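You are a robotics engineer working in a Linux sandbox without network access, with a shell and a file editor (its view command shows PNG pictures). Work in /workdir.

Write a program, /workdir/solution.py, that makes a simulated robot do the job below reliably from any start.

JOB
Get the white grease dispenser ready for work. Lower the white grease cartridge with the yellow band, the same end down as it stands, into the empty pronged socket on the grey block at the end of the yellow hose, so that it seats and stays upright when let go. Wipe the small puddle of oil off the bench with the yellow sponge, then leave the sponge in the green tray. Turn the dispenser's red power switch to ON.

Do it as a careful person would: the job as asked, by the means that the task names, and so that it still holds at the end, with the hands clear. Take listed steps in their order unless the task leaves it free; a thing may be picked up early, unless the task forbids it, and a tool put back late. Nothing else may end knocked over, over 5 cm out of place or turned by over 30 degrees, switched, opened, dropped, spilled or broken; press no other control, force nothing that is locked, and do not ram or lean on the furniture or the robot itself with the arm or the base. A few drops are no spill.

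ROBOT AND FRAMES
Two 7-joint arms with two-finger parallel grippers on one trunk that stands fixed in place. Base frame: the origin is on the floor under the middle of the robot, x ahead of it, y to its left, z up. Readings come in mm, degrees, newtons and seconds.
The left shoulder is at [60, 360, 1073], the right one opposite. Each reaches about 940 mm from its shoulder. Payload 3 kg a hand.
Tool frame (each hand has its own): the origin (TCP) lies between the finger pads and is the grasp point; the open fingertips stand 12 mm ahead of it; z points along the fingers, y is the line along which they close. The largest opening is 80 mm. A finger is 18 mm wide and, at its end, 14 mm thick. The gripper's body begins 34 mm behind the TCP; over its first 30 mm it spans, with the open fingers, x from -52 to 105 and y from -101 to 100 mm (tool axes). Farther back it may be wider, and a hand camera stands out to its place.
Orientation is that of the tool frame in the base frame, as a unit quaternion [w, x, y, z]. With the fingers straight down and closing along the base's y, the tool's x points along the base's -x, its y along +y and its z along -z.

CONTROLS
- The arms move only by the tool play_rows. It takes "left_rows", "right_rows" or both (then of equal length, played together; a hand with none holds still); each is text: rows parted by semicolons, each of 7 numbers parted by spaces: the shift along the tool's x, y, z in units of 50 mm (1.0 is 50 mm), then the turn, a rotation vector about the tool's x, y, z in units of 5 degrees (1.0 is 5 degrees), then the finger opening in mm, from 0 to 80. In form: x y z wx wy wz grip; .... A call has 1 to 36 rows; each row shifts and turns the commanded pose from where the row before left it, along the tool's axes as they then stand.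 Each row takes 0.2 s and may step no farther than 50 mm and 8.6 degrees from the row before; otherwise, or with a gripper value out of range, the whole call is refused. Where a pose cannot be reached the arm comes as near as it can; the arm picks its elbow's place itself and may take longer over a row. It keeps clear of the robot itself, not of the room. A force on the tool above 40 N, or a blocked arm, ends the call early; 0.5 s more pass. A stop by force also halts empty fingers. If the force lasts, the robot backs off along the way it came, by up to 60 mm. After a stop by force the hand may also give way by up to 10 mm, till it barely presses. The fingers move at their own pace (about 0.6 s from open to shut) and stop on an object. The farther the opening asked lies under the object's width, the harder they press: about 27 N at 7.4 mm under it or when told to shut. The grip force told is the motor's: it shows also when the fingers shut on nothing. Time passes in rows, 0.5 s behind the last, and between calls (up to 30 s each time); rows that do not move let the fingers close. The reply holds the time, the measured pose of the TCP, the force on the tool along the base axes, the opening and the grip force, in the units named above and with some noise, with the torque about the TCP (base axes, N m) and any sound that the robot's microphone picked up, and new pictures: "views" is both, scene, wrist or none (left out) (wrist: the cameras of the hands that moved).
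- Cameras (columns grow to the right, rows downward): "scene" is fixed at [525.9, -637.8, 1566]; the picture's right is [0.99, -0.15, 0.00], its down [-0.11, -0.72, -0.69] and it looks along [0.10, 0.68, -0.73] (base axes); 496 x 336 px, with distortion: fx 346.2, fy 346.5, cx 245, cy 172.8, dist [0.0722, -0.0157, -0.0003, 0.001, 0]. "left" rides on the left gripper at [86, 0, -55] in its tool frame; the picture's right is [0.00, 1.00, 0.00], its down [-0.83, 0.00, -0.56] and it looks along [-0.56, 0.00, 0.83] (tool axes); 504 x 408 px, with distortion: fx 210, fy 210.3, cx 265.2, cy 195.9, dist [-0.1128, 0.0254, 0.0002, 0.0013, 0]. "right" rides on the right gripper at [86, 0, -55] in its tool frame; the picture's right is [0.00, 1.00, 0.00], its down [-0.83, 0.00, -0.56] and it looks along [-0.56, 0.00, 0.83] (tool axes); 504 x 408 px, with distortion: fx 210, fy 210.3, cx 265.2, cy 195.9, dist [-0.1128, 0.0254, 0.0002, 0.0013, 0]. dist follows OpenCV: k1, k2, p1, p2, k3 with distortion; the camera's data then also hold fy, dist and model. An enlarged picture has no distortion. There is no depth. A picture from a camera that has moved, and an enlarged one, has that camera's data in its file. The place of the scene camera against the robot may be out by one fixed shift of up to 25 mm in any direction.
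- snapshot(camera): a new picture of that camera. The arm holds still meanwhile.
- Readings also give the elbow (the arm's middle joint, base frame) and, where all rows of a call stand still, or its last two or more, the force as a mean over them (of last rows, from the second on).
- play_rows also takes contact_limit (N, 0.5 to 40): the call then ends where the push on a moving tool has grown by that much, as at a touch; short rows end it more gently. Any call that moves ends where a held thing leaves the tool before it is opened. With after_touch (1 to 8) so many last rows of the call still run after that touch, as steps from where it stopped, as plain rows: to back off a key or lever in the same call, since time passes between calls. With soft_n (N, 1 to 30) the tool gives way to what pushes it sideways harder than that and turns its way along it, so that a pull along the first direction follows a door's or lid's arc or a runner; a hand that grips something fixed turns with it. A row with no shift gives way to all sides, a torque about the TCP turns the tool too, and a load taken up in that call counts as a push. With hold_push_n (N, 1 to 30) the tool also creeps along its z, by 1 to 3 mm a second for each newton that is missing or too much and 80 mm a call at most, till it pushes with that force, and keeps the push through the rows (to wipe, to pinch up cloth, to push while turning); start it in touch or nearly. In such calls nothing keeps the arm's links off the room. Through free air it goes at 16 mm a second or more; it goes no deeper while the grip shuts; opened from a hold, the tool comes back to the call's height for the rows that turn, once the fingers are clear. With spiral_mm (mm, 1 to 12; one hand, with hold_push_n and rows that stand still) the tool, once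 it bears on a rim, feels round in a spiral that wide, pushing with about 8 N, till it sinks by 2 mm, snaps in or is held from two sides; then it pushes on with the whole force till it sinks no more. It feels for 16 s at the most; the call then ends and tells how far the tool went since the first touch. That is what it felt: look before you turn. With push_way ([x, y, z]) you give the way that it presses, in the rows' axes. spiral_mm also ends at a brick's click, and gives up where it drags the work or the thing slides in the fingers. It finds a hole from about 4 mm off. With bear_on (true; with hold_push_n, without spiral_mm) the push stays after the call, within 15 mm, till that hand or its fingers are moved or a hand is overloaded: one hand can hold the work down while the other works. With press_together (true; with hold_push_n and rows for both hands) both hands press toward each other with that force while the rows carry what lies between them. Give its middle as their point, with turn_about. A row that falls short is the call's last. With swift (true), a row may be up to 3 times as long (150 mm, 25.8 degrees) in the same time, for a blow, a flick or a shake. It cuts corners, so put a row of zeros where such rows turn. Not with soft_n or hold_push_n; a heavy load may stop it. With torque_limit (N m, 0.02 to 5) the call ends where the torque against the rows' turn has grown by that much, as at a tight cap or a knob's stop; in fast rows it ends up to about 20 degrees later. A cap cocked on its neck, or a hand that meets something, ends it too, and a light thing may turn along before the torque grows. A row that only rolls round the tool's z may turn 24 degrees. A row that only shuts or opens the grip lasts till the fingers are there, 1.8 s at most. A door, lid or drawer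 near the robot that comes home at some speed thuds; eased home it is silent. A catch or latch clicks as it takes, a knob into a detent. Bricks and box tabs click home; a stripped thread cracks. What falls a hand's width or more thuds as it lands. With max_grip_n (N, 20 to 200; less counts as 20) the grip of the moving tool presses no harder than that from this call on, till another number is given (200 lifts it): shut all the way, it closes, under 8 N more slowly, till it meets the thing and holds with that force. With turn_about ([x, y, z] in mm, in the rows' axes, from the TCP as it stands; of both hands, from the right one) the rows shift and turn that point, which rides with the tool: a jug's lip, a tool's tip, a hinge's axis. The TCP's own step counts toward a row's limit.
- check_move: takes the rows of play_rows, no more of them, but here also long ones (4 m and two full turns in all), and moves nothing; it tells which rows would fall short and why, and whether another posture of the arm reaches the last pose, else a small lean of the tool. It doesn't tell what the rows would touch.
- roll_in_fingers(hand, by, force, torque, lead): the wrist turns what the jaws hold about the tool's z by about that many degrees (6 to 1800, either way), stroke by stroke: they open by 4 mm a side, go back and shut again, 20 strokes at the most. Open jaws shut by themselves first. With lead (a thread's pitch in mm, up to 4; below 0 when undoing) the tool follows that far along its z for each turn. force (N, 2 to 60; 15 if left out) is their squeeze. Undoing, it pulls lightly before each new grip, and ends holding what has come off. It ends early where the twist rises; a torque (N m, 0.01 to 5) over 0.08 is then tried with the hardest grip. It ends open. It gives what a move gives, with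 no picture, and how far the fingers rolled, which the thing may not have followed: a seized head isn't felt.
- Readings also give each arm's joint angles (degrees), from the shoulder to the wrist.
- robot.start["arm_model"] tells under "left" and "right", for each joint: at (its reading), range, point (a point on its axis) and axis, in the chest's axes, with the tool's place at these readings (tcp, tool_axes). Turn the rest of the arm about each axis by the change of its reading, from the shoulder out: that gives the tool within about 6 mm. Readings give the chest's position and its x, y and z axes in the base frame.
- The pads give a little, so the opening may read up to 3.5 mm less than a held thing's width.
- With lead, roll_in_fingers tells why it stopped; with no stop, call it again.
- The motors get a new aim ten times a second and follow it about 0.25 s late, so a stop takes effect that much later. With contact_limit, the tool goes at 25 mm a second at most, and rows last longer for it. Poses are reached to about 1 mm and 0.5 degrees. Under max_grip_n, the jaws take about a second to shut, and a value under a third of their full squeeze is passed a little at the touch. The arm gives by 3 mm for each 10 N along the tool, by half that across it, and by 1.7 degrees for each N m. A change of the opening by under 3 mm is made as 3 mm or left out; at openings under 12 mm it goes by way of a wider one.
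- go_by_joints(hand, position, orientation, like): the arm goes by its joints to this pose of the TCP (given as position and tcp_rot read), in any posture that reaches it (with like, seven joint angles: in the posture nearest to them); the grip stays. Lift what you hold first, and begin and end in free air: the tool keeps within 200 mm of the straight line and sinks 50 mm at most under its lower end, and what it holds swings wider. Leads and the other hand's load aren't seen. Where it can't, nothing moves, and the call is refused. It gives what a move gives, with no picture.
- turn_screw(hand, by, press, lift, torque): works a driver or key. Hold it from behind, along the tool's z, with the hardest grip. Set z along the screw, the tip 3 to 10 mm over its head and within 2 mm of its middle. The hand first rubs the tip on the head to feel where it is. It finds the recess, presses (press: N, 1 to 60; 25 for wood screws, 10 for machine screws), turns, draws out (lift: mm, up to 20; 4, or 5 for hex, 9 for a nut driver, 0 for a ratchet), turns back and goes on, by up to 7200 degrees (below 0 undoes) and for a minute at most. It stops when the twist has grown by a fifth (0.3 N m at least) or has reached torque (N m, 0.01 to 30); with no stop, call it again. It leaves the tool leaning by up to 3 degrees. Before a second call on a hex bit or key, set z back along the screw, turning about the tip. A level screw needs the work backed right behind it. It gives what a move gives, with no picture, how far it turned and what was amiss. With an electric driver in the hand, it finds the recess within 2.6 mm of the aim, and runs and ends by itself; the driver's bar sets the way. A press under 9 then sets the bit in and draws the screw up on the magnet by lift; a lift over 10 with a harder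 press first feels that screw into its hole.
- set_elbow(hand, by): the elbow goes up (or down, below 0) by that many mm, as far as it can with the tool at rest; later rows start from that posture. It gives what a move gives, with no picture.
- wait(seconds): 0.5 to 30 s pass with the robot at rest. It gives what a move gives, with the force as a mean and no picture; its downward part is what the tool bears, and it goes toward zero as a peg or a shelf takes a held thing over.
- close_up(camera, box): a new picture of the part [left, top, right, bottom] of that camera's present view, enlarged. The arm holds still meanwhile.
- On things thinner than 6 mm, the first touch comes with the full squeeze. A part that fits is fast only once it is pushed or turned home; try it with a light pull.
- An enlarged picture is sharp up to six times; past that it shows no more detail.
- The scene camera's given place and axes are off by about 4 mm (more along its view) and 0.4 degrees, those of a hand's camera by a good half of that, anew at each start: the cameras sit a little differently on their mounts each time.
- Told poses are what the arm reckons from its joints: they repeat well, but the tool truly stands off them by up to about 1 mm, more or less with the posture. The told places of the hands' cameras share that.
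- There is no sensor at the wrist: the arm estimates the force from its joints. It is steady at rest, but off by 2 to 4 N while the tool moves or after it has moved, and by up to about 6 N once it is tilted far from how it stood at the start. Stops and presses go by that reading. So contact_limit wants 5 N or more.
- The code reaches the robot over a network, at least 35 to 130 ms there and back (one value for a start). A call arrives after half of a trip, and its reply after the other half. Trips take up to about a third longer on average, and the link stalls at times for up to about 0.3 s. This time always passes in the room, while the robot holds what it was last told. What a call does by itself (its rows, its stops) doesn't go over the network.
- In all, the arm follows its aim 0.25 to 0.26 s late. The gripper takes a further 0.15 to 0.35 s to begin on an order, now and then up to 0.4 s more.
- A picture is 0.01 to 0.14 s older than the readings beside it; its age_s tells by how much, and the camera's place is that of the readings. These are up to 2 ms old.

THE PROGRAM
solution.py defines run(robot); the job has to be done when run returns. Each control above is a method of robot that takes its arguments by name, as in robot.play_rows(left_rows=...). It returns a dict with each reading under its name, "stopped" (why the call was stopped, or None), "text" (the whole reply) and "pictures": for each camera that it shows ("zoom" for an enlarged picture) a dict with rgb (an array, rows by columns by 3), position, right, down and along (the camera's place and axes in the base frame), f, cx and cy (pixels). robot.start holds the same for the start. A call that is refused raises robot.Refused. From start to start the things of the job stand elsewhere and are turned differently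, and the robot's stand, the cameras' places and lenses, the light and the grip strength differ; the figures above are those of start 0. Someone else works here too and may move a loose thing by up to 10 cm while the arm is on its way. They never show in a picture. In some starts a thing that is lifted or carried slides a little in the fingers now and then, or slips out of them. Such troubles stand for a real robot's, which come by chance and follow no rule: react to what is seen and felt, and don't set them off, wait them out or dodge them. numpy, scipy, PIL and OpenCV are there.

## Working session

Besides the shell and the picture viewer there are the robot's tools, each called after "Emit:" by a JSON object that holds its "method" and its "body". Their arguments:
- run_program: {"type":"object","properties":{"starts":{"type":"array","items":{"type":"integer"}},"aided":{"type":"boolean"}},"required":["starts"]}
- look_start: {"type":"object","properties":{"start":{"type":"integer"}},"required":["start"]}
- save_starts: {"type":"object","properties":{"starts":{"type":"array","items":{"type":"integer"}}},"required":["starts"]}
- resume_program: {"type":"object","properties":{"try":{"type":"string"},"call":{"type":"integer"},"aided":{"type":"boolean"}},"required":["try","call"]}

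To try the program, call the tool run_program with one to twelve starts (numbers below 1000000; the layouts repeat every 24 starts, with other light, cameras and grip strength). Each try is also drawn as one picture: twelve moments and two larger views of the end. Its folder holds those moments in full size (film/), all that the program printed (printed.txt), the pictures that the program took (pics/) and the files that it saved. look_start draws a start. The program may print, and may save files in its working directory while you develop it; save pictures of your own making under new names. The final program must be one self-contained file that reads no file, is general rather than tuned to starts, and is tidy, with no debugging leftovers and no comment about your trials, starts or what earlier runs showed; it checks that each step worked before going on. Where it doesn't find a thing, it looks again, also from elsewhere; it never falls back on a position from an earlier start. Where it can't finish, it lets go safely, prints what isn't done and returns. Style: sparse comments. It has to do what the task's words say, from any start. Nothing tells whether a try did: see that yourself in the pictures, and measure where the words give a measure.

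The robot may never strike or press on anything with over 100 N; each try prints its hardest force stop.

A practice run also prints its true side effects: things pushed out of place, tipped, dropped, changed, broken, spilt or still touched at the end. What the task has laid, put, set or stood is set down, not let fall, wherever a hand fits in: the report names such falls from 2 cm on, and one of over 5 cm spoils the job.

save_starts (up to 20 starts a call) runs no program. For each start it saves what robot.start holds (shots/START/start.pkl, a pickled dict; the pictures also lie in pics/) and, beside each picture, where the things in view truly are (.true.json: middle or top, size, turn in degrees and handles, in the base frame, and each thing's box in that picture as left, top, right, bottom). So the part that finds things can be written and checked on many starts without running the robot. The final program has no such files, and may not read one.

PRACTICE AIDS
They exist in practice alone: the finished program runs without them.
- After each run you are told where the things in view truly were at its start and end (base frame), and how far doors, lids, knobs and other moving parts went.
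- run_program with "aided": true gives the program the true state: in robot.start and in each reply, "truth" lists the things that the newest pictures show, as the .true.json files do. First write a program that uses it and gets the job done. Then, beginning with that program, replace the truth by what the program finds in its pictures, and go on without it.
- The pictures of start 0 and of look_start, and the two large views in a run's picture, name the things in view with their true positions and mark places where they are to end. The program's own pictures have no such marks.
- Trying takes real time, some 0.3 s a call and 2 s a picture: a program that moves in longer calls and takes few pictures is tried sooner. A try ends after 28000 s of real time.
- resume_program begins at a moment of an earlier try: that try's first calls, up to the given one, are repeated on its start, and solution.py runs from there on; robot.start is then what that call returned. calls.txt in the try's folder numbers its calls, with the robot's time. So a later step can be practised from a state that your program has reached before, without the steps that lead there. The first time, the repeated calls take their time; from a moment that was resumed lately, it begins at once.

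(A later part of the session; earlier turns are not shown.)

```bash
cd /workdir; ls; wc -l dev/parts/*; cat dev/parts/1_geom.py dev/parts/2_vision.py
```

```text
dev
pics
runs
shots
solution.py
start0
  186 dev/parts/1_geom.py
  423 dev/parts/2_vision.py
  213 dev/parts/3_arm.py
  618 dev/parts/4_job.py
   15 dev/parts/9_debug.py
 1455 total
"""Get the grease dispenser ready: seat the cartridge, wipe up the oil, switch the power on.

The bolted-down equipment is fitted to the pictures as one rigid model (the station); the loose
things are found afresh before each use. Every move is first played through on a model of the arm.
Lengths are in mm and angles in degrees. A pose is a pair (position, rotation matrix).
"""
import collections
import functools
import itertools

import cv2
import numpy as np
from scipy.optimize import least_squares
from scipy.spatial.transform import Rotation

X, Y, Z = np.eye(3)

# Station frame: origin on the floor under the socket, x into the bench, y to the left.
BENCH, BENCH_FRONT, SEAT, PRONG_TOP = 820.0, -315.0, 860.0, 892.0
STATION = {
    'block': ((-48.5, -43.5, BENCH), (48.5, 43.5, SEAT)),
    'plate': ((-100, -245, BENCH), (240, -45, 845)),
    'dispenser': ((-80, -465, BENCH), (180, -265, 1060)),
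    'pot box': ((-80, 320, BENCH), (180, 490, 1060)),
    'left prong': ((-28.5, 21.5, SEAT), (28.5, 28.5, PRONG_TOP)),
    'right prong': ((-28.5, -28.5, SEAT), (28.5, -21.5, PRONG_TOP)),
    'rails': ((-30, -165, 845), (30, -125, 857)),
    'column': ((150, -190, 845), (240, -100, 1045)),
    'head': ((-48, -192, 1040), (240, -98, 1118)),
    'nozzle': ((-12, -157, 960), (12, -133, 1040)),
    'cylinder': ((-35, -180, 1118), (35, -110, 1235)),
    'lamps': ((-58, -430, 1060), (-20, -300, 1090)),
    'knob': ((-108, -336, 890), (-80, -306, 920)),
    'button': ((-98, -420, 894), (-80, -398, 916)),
    'pot knob': ((-108, 390, 890), (-80, 420, 920)),
    'pot lamps': ((-58, 340, 1060), (-20, 470, 1090)),
    'pot': ((-90, 510, BENCH), (110, 720, 990)),
    'press': ((-130, -1150, BENCH), (370, -690, 1400)),
    'wall': ((370, -1500, BENCH), (450, 1500, 1800)),
}
KNOB_FACE, POT_KNOB_FACE = np.array([-107.0, -321.0, 905.0]), np.array([-107.0, 405.0, 905.0])
KNOB_RADIUS, KNOB_LENGTH = 14.0, 26.0
POINTER_ON = 45.0

TUBE_LENGTH, TUBE_RADIUS = 125.0, 18.5
BAND, CAP = (31.0, 91.0), (115.0, 125.0)
SPONGE = np.array([86.0, 56.0, 30.0])
TRAY, TRAY_WALL, TRAY_FLOOR = np.array([200.0, 150.0, 50.0]), 9.0, 4.0

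# Tool frame: palm, rear box, camera, camera stalk and flange.
HAND = [((-21, -101, -60), (21, 101, -34)), ((-29, -101, -103), (29, 101, -60)),
        ((-52, -21, -84), (-29, 21, -42)), ((70, -17, -86), (105, 17, -52)),
        ((29, -6, -104), (72, 6, -80)), ((-44, -88, -150), (44, 100, -106))]


def unit(v):
    return np.asarray(v, float) / np.linalg.norm(v)


def spin(vector):
    return cv2.Rodrigues(np.asarray(vector, float))[0]


def spin_between(start, end):
    return Rotation.from_matrix(end @ start.T).as_rotvec()


def turn(axis, degrees):
    return spin(unit(axis) * np.radians(degrees))


def swing(start, end):
    """The smallest rotation that takes one direction to another."""
    normal = np.cross(start, end)
    return spin(normal / (np.linalg.norm(normal) + 1e-12) * np.radians(angle(start, end)))


def angle(a, b):
    return np.degrees(np.arccos(np.clip(unit(a) @ unit(b), -1, 1)))


def heading(v):
    return np.degrees(np.arctan2(v[1], v[0]))


def aim(azimuth, pitch, roll=0):
    """Fingers pointing along the azimuth, pitched down; with no roll the camera is underneath."""
    return turn(Z, azimuth) @ turn(Y, pitch + 90) @ turn(Z, roll)


def placed(pose, points):
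    return np.asarray(points, float) @ pose[1].T + pose[0]


def local(pose, points):
    return (np.asarray(points, float) - pose[0]) @ pose[1]


def shifted(pose, by):
    return pose[0] + by, pose[1]


def flat_pose(x, y, yaw, z=0.0):
    return np.array([x, y, z], float), turn(Z, yaw)


def corners(low, high):
    return np.array(list(itertools.product(*zip(low, high))), float)


def lattice(low, high, spacing):
    """Points over the faces of a box."""
    ticks = [np.linspace(a, b, int(np.ceil((b - a) / spacing)) + 1) for a, b in zip(low, high)]
    points = np.stack(np.meshgrid(*ticks), -1).reshape(-1, 3)
    return points[(np.isclose(points, low) | np.isclose(points, high)).any(1)]


def rings(radius, heights, count=36):
    a = np.linspace(0, 2 * np.pi, count, endpoint=False)
    return np.vstack([np.c_[radius * np.cos(a), radius * np.sin(a), np.full(count, h)] for h in heights])


def upright_bounds(size):
    return size * [-0.5, -0.5, 0], size * [0.5, 0.5, 1]


def finger_bounds(opening):
    """The tip and the thicker root of each finger."""
    half = opening / 2
    parts = [((-9.5, half, -12), (9.5, half + 14, 12)), ((-10.5, half, -34), (10.5, half + 26, -12))]
    return parts + [((a[0], -b[1], a[2]), (b[0], -a[1], b[2])) for a, b in parts]


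class Boxes:
    """Solid boxes, each given as (pose, low corner, high corner)."""

    def __init__(self, boxes):
        self.boxes = [(pose, np.asarray(low, float), np.asarray(high, float)) for pose, low, high in boxes]

    def __add__(self, other):
        return Boxes(self.boxes + other.boxes)

    def gap(self, points, radii=0.0, far=40.0):
        """The least distance from the points (or balls) to any box, counted up to far."""
        least = far
        reach = far + np.max(radii)
        near_low, near_high = points.min(0) - reach, points.max(0) + reach
        for pose, low, high in self.boxes:
            middle, half = placed(pose, (low + high) / 2), np.abs(pose[1]) @ (high - low) / 2
            if (middle + half < near_low).any() or (middle - half > near_high).any():
                continue
            p = local(pose, points)
            out = np.maximum(np.maximum(low - p, p - high), 0)
            least = min(least, np.min(np.sqrt(np.einsum('ij,ij->i', out, out)) - radii))
        return least

    def hide(self, eye, points):
        """Which points lie behind a box, seen from the eye."""
        hidden = np.zeros(len(points), bool)
        for pose, low, high in self.boxes:
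            start = local(pose, eye)
            way = local(pose, points) - start + 1e-9
            a, b = (low + 0.5 - start) / way, (high - 0.5 - start) / way
            enter, leave = np.minimum(a, b).max(1), np.maximum(a, b).min(1)
            hidden |= (enter < leave) & (enter < 1) & (leave > 0)
        return hidden


def station_boxes(station, without=()):
    return Boxes([(station, *bounds) for name, bounds in STATION.items() if name not in without])


def tray_boxes(tray):
    (x, y, z), wall = TRAY * [0.5, 0.5, 1], TRAY_WALL
    return Boxes([(tray, (-x, -y, 0), (x, wall - y, z)), (tray, (-x, y - wall, 0), (x, y, z)),
                  (tray, (-x, -y, 0), (wall - x, y, z)), (tray, (x - wall, -y, 0), (x, y, z))])


def tube_boxes(tube):
    return Boxes([(tube, (-TUBE_RADIUS, -TUBE_RADIUS, 0), (TUBE_RADIUS, TUBE_RADIUS, TUBE_LENGTH))])


def sponge_boxes(sponge):
    return Boxes([(sponge, -SPONGE / 2, SPONGE / 2)])


class Picture:
    """A camera picture with its projection and its colour classes."""

    def __init__(self, data, tool=None, opening=80.0):
        self.eye = np.array(data['position'], float)
        self.axes = np.array([data['right'], data['down'], data['along']], float)
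        self.focal = np.array([data['f'], data.get('fy', data['f'])], float)
        self.centre = np.array([data['cx'], data['cy']], float)
        self.dist = np.array(data.get('dist', np.zeros(5)), float)
        self.rgb = cv2.GaussianBlur(np.asarray(data['rgb'], np.float32), (0, 0), 0.7)
        self.height, self.width = self.rgb.shape[:2]
        self.on_hand = tool is not None
        self.clear = self.past_hand(tool, opening) if self.on_hand else np.ones(self.rgb.shape[:2], bool)
        r, g, b = (self.rgb[..., i] + 2 for i in range(3))
        self.greenness = g - r
        self.red_ratio, self.blue_ratio = red, blue = r / g, b / g
        lit = self.clear & (self.rgb.max(2) > 30)
        self.green = lit & (red < 0.78) & (blue < 1.0)
        self.tray = lit & (red < 0.45) & (blue < 0.72)
        self.yellow = lit & (red > 0.9) & (red < 1.42) & (blue < 0.52)
        self.orange = lit & (red > 1.42) & (red < 3.0) & (blue < 0.66)
        self.red = lit & (red > 1.8) & (blue > 0.66)
        self.white = lit & (red > 0.8) & (red < 1.2) & (blue > 0.75)

    def past_hand(self, tool, opening):
        """Which pixels are not covered by the camera's own gripper."""
        columns, rows = np.meshgrid(np.arange(1.5, self.width, 4), np.arange(1.5, self.height, 4))
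        far = self.eye + 500 * self.rays(np.c_[columns.ravel(), rows.ravel()])
        parts = finger_bounds(opening) + [((-21, -140, -103), (21, 140, -34))]
        gripper = Boxes([(tool, np.subtract(low, 3), np.add(high, 3)) for low, high in parts])
        covered = gripper.hide(self.eye, far).reshape(rows.shape).astype(np.uint8)
        return cv2.resize(covered, (self.width, self.height), interpolation=cv2.INTER_NEAREST) == 0

    def ideal(self, points):
        """Image-plane coordinates of points, without the lens distortion."""
        p = (np.asarray(points, float) - self.eye) @ self.axes.T
        return p[..., :2] / np.maximum(p[..., 2:], 1.0)

    def project(self, points):
        x, y = np.moveaxis(np.clip(self.ideal(points), -2.5, 2.5), -1, 0)
        k1, k2, p1, p2, k3 = self.dist
        r2 = x * x + y * y
        scale = np.maximum(1 + r2 * (k1 + r2 * (k2 + r2 * k3)), 0.7)
        bent = np.stack([x * scale + 2 * p1 * x * y + p2 * (r2 + 2 * x * x),
                         y * scale + 2 * p2 * x * y + p1 * (r2 + 2 * y * y)], -1)
        return bent * self.focal + self.centre

    def undistort(self, pixels):
        bent = (np.asarray(pixels, float).reshape(-1, 1, 2) - self.centre) / self.focal
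        stop = (cv2.TERM_CRITERIA_COUNT, 12, 0)
        return cv2.undistortPointsIter(bent, np.eye(3), self.dist, None, None, stop).reshape(-1, 2)

    def rays(self, pixels):
        ideal = self.undistort(pixels)
        rays = np.c_[ideal, np.ones(len(ideal))] @ self.axes
        return rays / np.linalg.norm(rays, axis=1, keepdims=True)

    def at_height(self, pixels, z):
        rays = self.rays(pixels)
        return self.eye + rays * ((z - self.eye[2]) / np.minimum(rays[:, 2:], -1e-3))

    def pick(self, mask, pixels, margin=0):
        """The mask at the pixels; False outside the picture."""
        column, row = np.moveaxis(np.round(pixels).astype(int), -1, 0)
        inside = (column >= margin) & (column < self.width - margin) & (row >= margin) & (row < self.height - margin)
        return inside & mask[np.clip(row, 0, self.height - 1), np.clip(column, 0, self.width - 1)]

    def sample(self, image, pixels):
        return cv2.remap(image, pixels.astype(np.float32), None, cv2.INTER_LINEAR, borderMode=cv2.BORDER_REPLICATE)

    def sees(self, points, occluders=None):
        visible = self.pick(self.clear, self.project(points), 3)
        return visible if occluders is None else visible & ~occluders.hide(self.eye, points)

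    def cover(self, points, grow=0):
        """The pixels covered by the convex hull of the points."""
        mask = np.zeros((self.height, self.width), np.uint8)
        cv2.fillConvexPoly(mask, cv2.convexHull(np.round(self.project(points)).astype(np.int32)), 1)
        return grown(mask, grow)

    def scale(self, point):
        """Pixels per mm at a point."""
        return self.focal[0] / max((point - self.eye) @ self.axes[2], 20.0)


def disc(radius):
    return cv2.getStructuringElement(cv2.MORPH_ELLIPSE, (2 * int(radius) + 1,) * 2)


def grown(mask, radius):
    return cv2.dilate(mask.astype(np.uint8), disc(radius)) > 0


def opened(mask, radius):
    return cv2.morphologyEx(mask.astype(np.uint8), cv2.MORPH_OPEN, disc(radius)) > 0


def blobs(mask, least, most=8):
    """The largest patches of a mask, as (mask, middle)."""
    count, labels, stats, middles = cv2.connectedComponentsWithStats(mask.astype(np.uint8))
    order = sorted(range(1, count), key=lambda i: -stats[i, cv2.CC_STAT_AREA])
    return [(labels == i, middles[i]) for i in order[:most] if stats[i, cv2.CC_STAT_AREA] >= least]


def outline(mask):
    found = cv2.findContours(mask.astype(np.uint8), cv2.RETR_EXTERNAL, cv2.CHAIN_APPROX_NONE)[0]
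    return np.vstack(found).reshape(-1, 2).astype(float)


def fit_outlines(guess, parts, occluders=None, prior=None):
    """Fit convex parts to their masks by matching how far each reaches in many directions.

    A part is (picture, mask, function from the parameters to the part's visible points).
    Returns the parameters and the typical misfit in pixels.
    """
    directions = rings(1, [0], 32)[:, :2].T
    parts = [(pic, (pic.undistort(outline(mask)) @ directions).max(0), shape) for pic, mask, shape in parts if mask.any()]
    values, misfit = np.array(guess, float), np.inf
    for softness in (4.0, 1.0):
        trusted = []
        for pic, _, shape in parts:
            points = shape(values)
            trusted.append(pic.sees(points[(pic.ideal(points) @ directions).argmax(0)], occluders))
        if sum(t.sum() for t in trusted) < 8:
            return values, np.inf

        def misses(v):
            return np.concatenate([((pic.ideal(shape(v)) @ directions).max(0) - reach)[use] * pic.focal[0]
                                   for (pic, reach, shape), use in zip(parts, trusted)])

        values = least_squares(lambda v: np.r_[misses(v), prior(v) if prior else []], values, loss='cauchy',
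                               f_scale=softness, x_scale='jac', max_nfev=30).x
        misfit = np.median(np.abs(misses(values)))
    return values, misfit


def share(hits, among):
    return (hits & among).sum() / max(among.sum(), 1)


def in_work_area(station, point):
    x, y, _ = local(station, point)
    return BENCH_FRONT - 20 < x < 370 and -620 < y < 900


def station_score(pictures, stations):
    """How well each station pose explains where the pictures show green mat, from -1 to 1."""
    mat = np.vstack([lattice((-300, -520, BENCH), (-120, 700, BENCH), 45), lattice((-90, 80, BENCH), (300, 270, BENCH), 40)])
    other = np.vstack([lattice((-360, -520, BENCH), (-330, 700, BENCH), 40), lattice((-85, -230, 845), (60, -60, 845), 30),
                       lattice((-80, -450, 880), (-80, -280, 1040), 30), lattice((-80, 335, 840), (-80, 475, 1040), 35)])
    points, sign = np.vstack([mat, other]), np.r_[np.ones(len(mat)), -np.ones(len(other))]
    world = np.array([placed(s, points) for s in stations])
    agree, seen = np.zeros(len(stations)), np.zeros(len(stations))
    for pic in pictures:
        pixels = pic.project(world)
        visible = pic.pick(pic.clear, pixels)
        agree += (visible * sign * (2 * pic.pick(pic.green, pixels) - 1)).sum(1)
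        seen += visible.sum(1)
    return agree / np.maximum(seen, 0.4 * len(points) * len(pictures))


def station_edges(eye, names, spacing):
    """Points on the equipment's outline seen from the eye, with a step along it and one towards the mat."""
    line = np.linspace((BENCH_FRONT, -500, BENCH), (BENCH_FRONT, 800, BENCH), 60)
    found = [(line, line + Y, line + X)] if 'bench' in names else []
    for low, high in (np.array(STATION[name], float) for name in names if name in STATION):
        for along, side_a, side_b in itertools.product(range(3), (0, 1), (0, 1)):
            a, b = (along + 1) % 3, (along + 2) % 3
            start = low.copy()
            start[a], start[b] = (low, high)[side_a][a], (low, high)[side_b][b]
            outward = np.zeros(3)
            outward[a], outward[b] = 2 * side_a - 1, 2 * side_b - 1
            facing = (eye - start) * outward > 0
            if facing[a] != facing[b]:
                step = np.eye(3)[along]
                points = start + np.arange(4, high[along] - low[along] - 3, spacing)[:, None] * step
                found.append((points, points + step, points + outward))
    return [np.vstack(column) for column in zip(*found)]


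def edge_offsets(pic, station, names, spacing, window):
    """Edge points of the station, their normals in the picture, and where the mat really begins."""
    points, ahead, outward = station_edges(local(station, pic.eye), names, spacing)
    use = pic.sees(placed(station, points), station_boxes(station))
    if not use.any():
        return points[use], np.zeros((0, 2)), np.zeros((0, 2))
    points = points[use]
    pixels, ahead, outward = (pic.project(placed(station, p)) for p in (points, ahead[use], outward[use]))
    normals = (ahead - pixels) @ np.array([[0, 1], [-1, 0]])
    normals *= np.sign(((outward - pixels) * normals).sum(1, keepdims=True) + 1e-9)
    normals /= np.linalg.norm(normals, axis=1, keepdims=True) + 1e-9
    steps = np.arange(-window - 3, window + 3.1, 0.5)
    track = pixels[:, None] + steps[:, None] * normals[:, None]
    profile = pic.sample(pic.greenness, track)
    rise = np.zeros_like(profile)
    rise[:, 2:-2] = np.maximum(profile[:, 4:] - profile[:, :-4], 0)
    plain, green = pic.pick(pic.clear & ~pic.green & ~pic.yellow, track), pic.pick(pic.green & ~pic.tray, track)
    strength = rise[:, 6:-6] * (plain[:, :-12] & green[:, 12:])
    peak = strength.argmax(1) + 6
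    around = peak[:, None] + np.arange(-3, 4)
    weight = np.take_along_axis(rise, around, 1) ** 2 + 1e-9
    offset = (weight * steps[around]).sum(1) / weight.sum(1)
    good = strength.max(1) > 4
    return points[good], normals[good], (pixels + offset[:, None] * normals)[good]


def fit_station(pictures, station, names, spacing, windows):
    """Refine the station's pose on its outline against the mat; also returns how many points fit."""
    values, fitting = np.array([*station[0][:2], heading(station[1][:, 0])]), 0
    for window in windows:
        found = [(pic, *edge_offsets(pic, flat_pose(*values), names, spacing, window)) for pic in pictures]

        def misses(v):
            return np.concatenate([((pic.project(placed(flat_pose(*v), points)) - targets) * normals).sum(1)
                                   for pic, points, normals, targets in found])

        if len(misses(values)) < 20:
            return station, 0
        start = values
        values = least_squares(lambda v: np.r_[misses(v), (v - start) * 0.05], start, loss='soft_l1', f_scale=window / 5).x
        fitting = (np.abs(misses(values)) < windows[-1] / 2).sum()
    return flat_pose(*values), fitting


def find_station(pictures):
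    """Try each red spot as either power knob, at every bearing, and refine the best pose."""
    guesses = []
    for pic in pictures:
        for _, middle in blobs(pic.red, 12):
            spot = pic.at_height(middle, KNOB_FACE[2])[0]
            for knob, yaw in itertools.product((KNOB_FACE, POT_KNOB_FACE), range(-90, 91, 3)):
                rotation = turn(Z, yaw)
                guess = ((spot - rotation @ (knob + 8 * X)) * [1, 1, 0], rotation)
                if -1300 < local(guess, np.zeros(3))[0] < BENCH_FRONT - 150:
                    guesses.append(guess)
    if not guesses:
        return None
    station = guesses[station_score(pictures, guesses).argmax()]
    near = [pic for pic in pictures if pic.on_hand]
    station, fitting = fit_station(near, station, ('bench', 'block', 'plate', 'dispenser', 'pot box'), 10, (14, 8, 4, 3))
    return station if fitting > 60 and station_score(near, [station])[0] > 0.55 else None


def tube_side(eye, tube, span, radius=TUBE_RADIUS):
    """The rims of a stretch of a cylinder, as far as they face the eye."""
    x, y, _ = local(tube, eye)
    half = np.arccos(min(radius / max(np.hypot(x, y), 1e-6), 1.0))
    a = np.arctan2(y, x) + np.linspace(-half, half, 19)
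    return placed(tube, np.vstack([np.c_[radius * np.cos(a), radius * np.sin(a), np.full(19, h)] for h in span]))


def tube_cap(eye, tube):
    side = tube_side(eye, tube, CAP, TUBE_RADIUS + 0.5)
    if local(tube, eye)[2] < TUBE_LENGTH:
        return side
    return np.vstack([side, placed(tube, rings(TUBE_RADIUS + 0.5, [TUBE_LENGTH]))])


def tube_score(pic, tube, occluders):
    """How well the picture shows cap, band and white body where this pose puts them; None if it can't tell."""
    stretches = [(pic.orange, (117, 123)), (pic.yellow, np.linspace(36, 86, 6)), (pic.white, (8, 22, 97, 109))]
    shares = []
    for mask, heights in stretches:
        points = rings(TUBE_RADIUS, heights, 24)
        normals = points * [1, 1, 0] / TUBE_RADIUS
        if mask is pic.orange:
            top = np.vstack([rings(r, [TUBE_LENGTH], 12) for r in (6, 13)])
            points, normals = np.vstack([points, top]), np.vstack([normals, np.tile(Z, (len(top), 1))])
        sight = local(tube, pic.eye) - points
        facing = (sight * normals).sum(1) > 0.25 * np.linalg.norm(sight, axis=1)
        visible = facing & pic.sees(placed(tube, points), occluders)
        if visible.sum() >= 6:
            shares.append(share(pic.pick(mask, pic.project(placed(tube, points))), visible))
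    return np.mean(shares) if len(shares) >= 2 else None


def fit_tube(pictures, guess, pose_of, occluders, prior=None):
    """Fit the cartridge's band and cap; pose_of turns the parameters into its pose (origin at the foot)."""
    values = guess
    for slack in (14, 5):
        tube, parts = pose_of(values), []
        for pic in pictures:
            room = 2 + slack * pic.scale(placed(tube, 80 * Z))
            near_band = pic.cover(placed(tube, rings(TUBE_RADIUS, BAND, 12)), room) & pic.yellow
            band = grown(opened(near_band & (pic.blue_ratio < 0.25), 1), 3) & near_band
            cap = opened(pic.cover(placed(tube, rings(TUBE_RADIUS, CAP, 12)), room) & pic.orange, 1)
            parts += [(pic, band, lambda v, eye=pic.eye: tube_side(eye, pose_of(v), BAND))]
            parts += [(pic, mask, lambda v, eye=pic.eye: tube_cap(eye, pose_of(v))) for mask, _ in blobs(cap, 12, 1)]
        values, misfit = fit_outlines(values, parts, occluders, prior)
    tube = pose_of(values)
    scores = [s for s in (tube_score(pic, tube, occluders) for pic in pictures) if s is not None]
    return tube, (np.mean(scores) - 0.05 * misfit if scores else -1.0)


def standing_tube(v):
    return np.array([v[0], v[1], BENCH]), np.eye(3)


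def lying_tube(v):
    rotation = turn(Z, v[2]) @ turn(Y, 90)
    return np.array([v[0], v[1], BENCH + TUBE_RADIUS]) - 60 * rotation[:, 2], rotation


def fit_free_tube(pictures, near, occluders):
    """Fit the cartridge's place and lean, starting from a pose near by."""
    def pose_of(v):
        rotation = near[1] @ spin(np.radians([v[3], v[4], 0]))
        return placed(near, 80 * Z) + v[:3] - 80 * rotation[:, 2], rotation
    return fit_tube(pictures, np.zeros(5), pose_of, occluders, lambda v: 0.03 * v)


def find_tube(pic, station):
    """The cartridge standing or lying on the bench, or None."""
    occluders, found = station_boxes(station), []
    bands = [middle for _, middle in blobs(opened(pic.yellow & (pic.blue_ratio < 0.3), 1), 15)]
    for _, cap in blobs(opened(pic.orange, 1), 12):
        guesses = [(pic.at_height(cap, BENCH + 121)[0, :2], standing_tube)] if pic.eye[2] > BENCH + 150 else []
        for band in bands:
            guesses.append((pic.at_height(band, BENCH + 66)[0, :2], standing_tube))
            top, middle = pic.at_height([cap, band], BENCH + 26)
            if 35 < np.linalg.norm(top - middle) < 90:
                guesses.append((np.r_[middle[:2], heading(top - middle)], lying_tube))
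        for guess, pose_of in guesses:
            tube = pose_of(guess)
            top = placed(tube, 120 * Z)
            if in_work_area(station, tube[0]) and np.linalg.norm(pic.project(top) - cap) < 4 + 30 * pic.scale(top):
                found.append(fit_tube([pic], guess, pose_of, occluders))
    tube, score = max(found, key=lambda f: f[1], default=(None, 0))
    return tube if score > 0.62 else None


def fit_flat_box(pic, mask, shape, top, occluders):
    """Fit place and yaw of a box-like thing to its mask; returns its pose on the floor plane and the overlap."""
    (x, y), (a, b), yaw = cv2.minAreaRect(pic.at_height(outline(mask), top)[:, :2].astype(np.float32))
    yaw += 0 if a > b else 90
    parts = [(pic, mask, lambda v: placed(flat_pose(*v), shape))]
    fits = [fit_outlines([x, y, yaw + extra], parts, occluders) for extra in (0, 90)]
    values, misfit = min(fits, key=lambda f: f[1])
    pose = flat_pose(*values)
    covered = pic.cover(placed(pose, shape)) & pic.clear
    if misfit > 1.2 + 2 * pic.scale(placed(pose, top * Z)) or pic.sees(placed(pose, shape), None).mean() < 0.6:
        return pose, 0.0
    return pose, share(mask, covered | mask)


def find_tray(pic, station):
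    """The tray's pose (origin under its middle), or None."""
    x, y, z = TRAY * [0.5, 0.5, 1]
    shape = np.vstack([corners((-x, -y, z - 6), (x, y, z)), corners((4 - x, 4 - y, 0), (x - 4, y - 4, 0))]) + BENCH * Z
    mask = pic.tray & ~pic.cover(placed(station, corners(*STATION['button'])), 1)
    mask = opened(cv2.morphologyEx(mask.astype(np.uint8), cv2.MORPH_CLOSE, disc(2)), 2)
    found = [fit_flat_box(pic, blob, shape, BENCH + 40, station_boxes(station)) for blob, middle in blobs(mask, 400, 3)
             if in_work_area(station, pic.at_height(middle, BENCH + 25)[0])]
    tray, overlap = max(found, key=lambda f: f[1], default=(None, 0))
    return shifted(tray, BENCH * Z) if overlap > 0.55 else None


def find_sponge(pic, station, tube=None):
    """The sponge's pose (origin in its middle), lying flat or on a side, or None."""
    mask = pic.yellow & (pic.blue_ratio < 0.48)
    if tube is not None:
        mask &= ~pic.cover(placed(tube, rings(TUBE_RADIUS, (0, TUBE_LENGTH), 12)), 2)
    occluders = station_boxes(station) + (tube_boxes(tube) if tube is not None else Boxes([]))
    found = []
    for blob, middle in blobs(opened(mask, 2), 80, 4):
        if not in_work_area(station, pic.at_height(middle, BENCH + 25)[0]):
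            continue
        for lie, doubt in ((np.eye(3), 0.0), (turn(X, 90), 0.06), (turn(Y, 90), 0.06)):
            size = np.abs(lie) @ SPONGE
            pose, overlap = fit_flat_box(pic, blob, corners(*upright_bounds(size - 1.5)) + BENCH * Z, BENCH + size[2], occluders)
            found.append(((pose[0] + (BENCH + size[2] / 2) * Z, pose[1] @ lie), overlap - doubt))
    sponge, overlap = max(found, key=lambda f: f[1], default=(None, 0))
    return sponge if overlap > 0.66 else None


def find_oil(pic, station, occluders, least=300):
    """Points of the largest olive patch on the mat (least is its area in mm2), and the mat that was in view."""
    x, y = np.meshgrid(np.arange(BENCH_FRONT + 6, 150, 2.0), np.arange(-520, 520, 2.0))
    points = placed(station, np.stack([x, y, np.full_like(x, BENCH)], -1))
    pixels = pic.project(points)
    sight = points - pic.eye
    steep = -sight[..., 2] > 0.4 * np.linalg.norm(sight, axis=-1)
    foreign = pic.tray & (pic.red_ratio < 0.38) | pic.yellow | pic.orange | (pic.red_ratio > 0.8) & (pic.blue_ratio < 0.68)
    foreign = grown(pic.pick(opened(foreign, 1), pixels), 4)
    mat = steep & ~foreign & pic.sees(points.reshape(-1, 3), occluders).reshape(x.shape)
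    mat &= pic.pick(pic.green & (pic.red_ratio > 0.44), pixels)
    if mat.sum() < 500:
        return None, points[mat]
    colour = cv2.GaussianBlur(pic.sample(pic.rgb, pixels) * mat[..., None], (0, 0), 1.0) + 1e-3
    blue = np.log(colour[..., 2] / colour[..., 1])
    tint = (np.median(blue[mat]) - blue) * mat
    for blob, _ in blobs(opened(tint > 0.09, 1), least / 4, 4):
        if np.percentile(tint[blob], 75) > 0.13:
            return points[blob], points[mat]
    return None, points[mat]


def find_knob(pic, station):
    """The middle of the dispenser knob's face and its pointer's angle, clockwise from straight up; or None."""
    def knob_at(v):
        return placed(station, KNOB_FACE + [0, v[0], v[1]]), station[1] @ turn(Y, 90)

    body = rings(KNOB_RADIUS, (0, KNOB_LENGTH))
    scale = pic.scale(knob_at((0, 0))[0])
    near = pic.cover(placed(knob_at((0, 0)), body), 12 * scale)
    red = opened(near & (pic.red | pic.orange & (pic.red_ratio > 2.3)), 1)
    if red.sum() < 0.5 * np.pi * (KNOB_RADIUS * scale) ** 2:
        return None
    values, misfit = fit_outlines([0, 0], [(pic, red, lambda v: placed(knob_at(v), body))])
    if misfit > 1 + 1.5 * scale:
        return None
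    face = knob_at(values)[0]
    degrees = np.arange(-180, 180, 2.0)
    ways = np.c_[np.zeros(180), -np.sin(np.radians(degrees)), np.cos(np.radians(degrees))] @ station[1].T
    spokes = face - 0.5 * station[1][:, 0] + ways[:, None] * np.linspace(5, 11.5, 8)[:, None]
    paleness = pic.sample(1 / pic.red_ratio, pic.project(spokes)).mean(1)
    paleness -= np.median(paleness)
    if paleness.max() < 0.15:
        return None
    weight = np.maximum(paleness - paleness.max() / 2, 0)
    return face, np.degrees(np.angle(weight @ np.exp(1j * np.radians(degrees))))
```

```bash
cd /workdir; cat dev/parts/3_arm.py; cat dev/parts/9_debug.py; cat dev/mk.sh
```

```text
class Setback(Exception):
    """Something didn't go as planned; the step looks again and starts over."""


class Blocked(Setback):
    """The arm's model can't make this move."""


Posture = collections.namedtuple('Posture', 'joints pose opening load')
HAND_POINTS = np.vstack([lattice(low, high, 13) for low, high in HAND])
CAMERA_PLACE, CAMERA_ALONG, CAMERA_UP = np.array([86.0, 0, -55]), np.array([-0.56, 0, 0.83]), np.array([0.83, 0, 0.56])
NOTHING = np.zeros((0, 3))


@functools.lru_cache(None)
def hand_points(opening):
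    return np.vstack([HAND_POINTS] + [lattice(low, high, 10) for low, high in finger_bounds(opening)])


def hand_gap(poses, room, opening, load=NOTHING):
    """The least clearance of the hand and its load at the poses; negative if the hand meets the bench."""
    hand = np.vstack([placed(pose, hand_points(round(opening))) for pose in poses])
    if hand[:, 2].min() < BENCH + 4:
        return -1.0
    return room.gap(np.vstack([hand] + [placed(pose, load) for pose in poses]))


def steps_between(start, end, length, degrees):
    """Evenly spaced poses from after start up to end."""
    shift, twist = end[0] - start[0], spin_between(start[1], end[1])
    count = int(np.ceil(max(np.linalg.norm(shift) / length, np.degrees(np.linalg.norm(twist)) / degrees, 1e-9)))
    return [(start[0] + shift * i / count, spin(twist * i / count) @ start[1]) for i in range(1, count + 1)]


def backed(pose, distance):
    return shifted(pose, -distance * pose[1][:, 2])


class Arm:
    """One arm: a model to rehearse moves on, and the calls that make them."""

    def __init__(self, robot, side):
        self.robot, self.side = robot, side
        model = robot.start['arm_model'][side]
        chest = (np.array(robot.start['chest position'], float), np.array(robot.start['chest axes'], float).T)
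        self.zero, self.limits = np.radians(model['at']), np.radians(model['range'])
        self.pivots = placed(chest, model['point'])
        self.hinges = np.array([unit(chest[1] @ axis) for axis in model['axis']])
        self.tool = (placed(chest, model['tcp']), Rotation.from_matrix(chest[1] @ np.array(model['tool_axes']).T).as_matrix())
        self.shoulder = self.pivots[0]
        self.opening, self.load, self.holding = 80.0, NOTHING, None
        self.note(robot.start)

    def note(self, reply):
        w, x, y, z = reply[f'{self.side}_tcp_rot']
        self.pose = (np.array(reply[f'{self.side}_position'], float), Rotation.from_quat([x, y, z, w]).as_matrix())
        self.joints = np.radians(reply[f'{self.side}_joint angles'])
        self.width = reply[f'{self.side}_gripper_width']
        return reply

    @property
    def posture(self):
        return Posture(self.joints, self.pose, self.opening, self.load)

    def forward(self, joints):
        rotation, shift, pivots, hinges = np.eye(3), np.zeros(3), [], []
        for pivot, hinge, by in zip(self.pivots, self.hinges, joints - self.zero):
            pivots.append(rotation @ pivot + shift)
            hinges.append(rotation @ hinge)
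            rotation = rotation @ spin(hinge * by)
            shift = pivots[-1] - rotation @ pivot
        return (rotation @ self.tool[0] + shift, rotation @ self.tool[1]), np.array(pivots), np.array(hinges)

    def solve(self, joints, pose):
        """The nearest joint angles for a pose close by, as the robot picks them, and balls around its links."""
        start = joints
        for _ in range(6):
            (position, rotation), pivots, hinges = self.forward(joints)
            miss = np.r_[(pose[0] - position) / 300, cv2.Rodrigues(pose[1] @ rotation.T)[0].ravel()]
            if np.abs(miss).max() < 0.002:
                room = np.minimum(joints - self.limits[:, 0], self.limits[:, 1] - joints)
                tight = (room < np.radians(4)) & (np.abs(joints - self.limits.mean(1)) > np.abs(start - self.limits.mean(1)))
                if tight.any() or np.abs(joints - start).max() > 0.4:
                    break
                elbow, wrist = pivots[3], pivots[5]
                balls = [*np.linspace(elbow, wrist, 8), *np.linspace(placed(pose, -160 * Z), placed(pose, -250 * Z), 4)]
                balls += [wrist + side * 65 * hinges[5] + back * (elbow - wrist) for side in (-1, 1) for back in (0, 0.25)]
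                return joints, np.array(balls)
            jacobian = np.vstack([np.cross(hinges, position - pivots).T / 300, hinges.T])
            joints = joints + jacobian.T @ np.linalg.solve(jacobian @ jacobian.T + 1e-4 * np.eye(6), miss)
        raise Blocked('out of reach')

    def reach_left(self, pose):
        """How much farther the wrist could stretch at this pose."""
        x, y, z = local(pose, self.shoulder)
        return 719 - np.hypot(np.hypot(x, y) - 88, z + 207)

    def glide(self, posture, path, room, need=3.0):
        """Rehearse straight moves through the path's poses; returns the posture at the end."""
        poses = [p for a, b in zip([posture.pose] + path, path) for p in steps_between(a, b, 15, 4)]
        if hand_gap(poses, room, posture.opening, posture.load) < need:
            raise Blocked('no room for the hand')
        joints, links = posture.joints, []
        for pose in poses:
            joints, balls = self.solve(joints, pose)
            links.append(balls)
        links = np.vstack(links)
        if room.gap(links, 55) < 3 or links[:, 2].min() < BENCH + 60:
            raise Blocked('no room for the arm')
        return posture._replace(joints=joints, pose=path[-1])

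    def route(self, posture, goal, room):
        """A free way to the goal: straight, or by way of raised and drawn-back poses. Returns (path, posture)."""
        start = posture.pose
        ends = [hand_gap([pose], room, posture.opening, posture.load) for pose in (start, goal)]
        if ends[1] < 3 or self.reach_left(goal) < 0:
            raise Blocked('goal not free')
        need = min(20.0, 0.8 * min(ends))

        def aside(pose, up, back):
            return shifted(pose, up * Z + back * unit((self.shoulder - pose[0]) * [1, 1, 0]))

        detours = [(50, 0), (20, 90), (100, 60), (90, 180), (200, 120)]
        paths = [[goal]] + [[aside(start, *d), aside(goal, *d), goal] for d in detours]
        for detour in detours[2:]:
            first, last = aside(start, *detour), aside(goal, *detour)
            between = (first[0] + last[0]) / 2
            facing = aim(heading(between - self.shoulder), 75)
            if len(posture.load):
                facing = turn(Z, heading(facing[:, 1]) - heading(start[1][:, 1])) @ start[1]
            paths.append([first, (between, facing), last, goal])
        for path in paths:
            try:
                return path, self.glide(posture, path, room, need)
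            except Blocked:
                pass
        raise Blocked('no free way')

    def play(self, path, length=35.0, degrees=6.5, **options):
        """Move straight through the path's poses; returns the last reply."""
        rows, at = [], self.pose
        for goal in path:
            for pose in steps_between(at, goal, length, degrees):
                twist = np.degrees(Rotation.from_matrix(at[1].T @ pose[1]).as_rotvec())
                rows.append([*(local(at, pose[0]) / 50), *(twist / 5), self.opening])
                at = pose
            rows.append([0, 0, 0, 0, 0, 0, self.opening])
        rows = [' '.join(f'{value:.4f}' for value in row) for row in rows[:-1]]
        for first in range(0, len(rows), 36):
            reply = self.note(self.robot.play_rows(**{f'{self.side}_rows': ';'.join(rows[first:first + 36])}, **options))
            log(self.side, 'play', len(rows), options, 'at', self.pose[0], 'err', self.pose[0] - path[-1][0], 'w', self.width, 'F', reply[f'{self.side}_contact_force'], 't', reply['clock'], (reply['stopped'] or '')[:130], [l for l in reply['text'].split('\n') if 'heard' in l] or '')
            self.check_hold()
            if reply['stopped']:
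                break
        return reply

    def check_hold(self):
        if self.holding and self.width < 6:
            what, self.holding, self.load = self.holding, None, NOTHING
            raise Setback(f'the {what} slipped out of the fingers')

    def off_by(self, goal):
        return max(np.linalg.norm(goal[0] - self.pose[0]), 100 * np.linalg.norm(spin_between(self.pose[1], goal[1])))

    def move(self, path, length=35.0, degrees=6.5, within=2.5, **options):
        """Move through free air and make sure of arriving."""
        reply = self.play(path, length, degrees, **options)
        if not reply['stopped'] and within < self.off_by(path[-1]) < 20:
            reply = self.play(path[-1:], 5, 2, **options)
        if self.off_by(path[-1]) > within + 2:
            raise Setback(f'the {self.side} hand fell short: {reply["stopped"]}')

    def travel(self, goal, room):
        self.move(self.route(self.posture, goal, room)[0], *((22, 5) if self.holding else (35, 6.5)))

    def lower(self, goal, slack=4.0, force=6.0):
        """Go down until the load touches, at most slack under the goal; returns the height over the goal."""
        for _ in range(3):
            before = self.pose[0][2]
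            reply = self.play([shifted(goal, -slack * Z)], 4, contact_limit=force)
            if not reply['stopped'] or self.pose[0][2] - goal[0][2] < 2 or before - self.pose[0][2] < 1.5:
                break
        return self.pose[0][2] - goal[0][2]

    def set_fingers(self, opening):
        if opening > 0:
            self.holding, self.load = None, NOTHING
        self.opening = opening
        self.note(self.robot.play_rows(**{f'{self.side}_rows': f'0 0 0 0 0 0 {opening:.1f}'}))
        log(self.side, 'fingers', opening, self.width)

    def grasp(self, what, widths, load):
        self.set_fingers(0)
        if not widths[0] < self.width < widths[1]:
            raise Setback(f'the fingers closed to {self.width:.0f} mm, which is not the {what}')
        self.holding, self.load = what, load

    def picture(self, around=None):
        """A picture from the hand's camera; enlarged to the given points, if any."""
        reply = self.note(self.robot.snapshot(camera=self.side))
        pic = Picture(reply['pictures'][self.side], self.pose, self.width)
        keep(reply['pictures'][self.side], self.pose, self.width)
        if around is None:
            return pic
        pixels, size = pic.project(around), np.array([pic.width, pic.height])
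        half = size / 2 * np.clip((np.ptp(pixels, axis=0) / size).max(), 0.2, 1.0)
        middle = np.clip((pixels.min(0) + pixels.max(0)) / 2, half, size - half)
        box = [int(v) for v in (*(middle - half), *(middle + half))]
        zoom = self.robot.close_up(camera=self.side, box=box)['pictures']['zoom']
        keep(zoom, self.pose, self.width)
        return Picture(zoom, self.pose, self.width)




import pickle
np.set_printoptions(precision=2, suppress=True, linewidth=200)
KEPT = []
def log(*a):
    print(*[round(float(x), 2) if isinstance(x, (float, np.floating)) else x for x in a])
def keep(data, pose, width):
    KEPT.append((data, pose, width)); print('  pic', len(KEPT) - 1)
_run = run
def run(robot):
    try:
        _run(robot)
    finally:
        pickle.dump(KEPT, open('kept.pkl', 'wb'))
cd /workdir/dev/parts; cat 1_geom.py 2_vision.py 3_arm.py 4_job.py 9_debug.py > /workdir/solution.py; cp /workdir/solution.py /workdir/dev/sol.py; python3 -m pyflakes /workdir/solution.py 2>/dev/null; python3 -c "import ast;ast.parse(open('/workdir/solution.py').read())"
```

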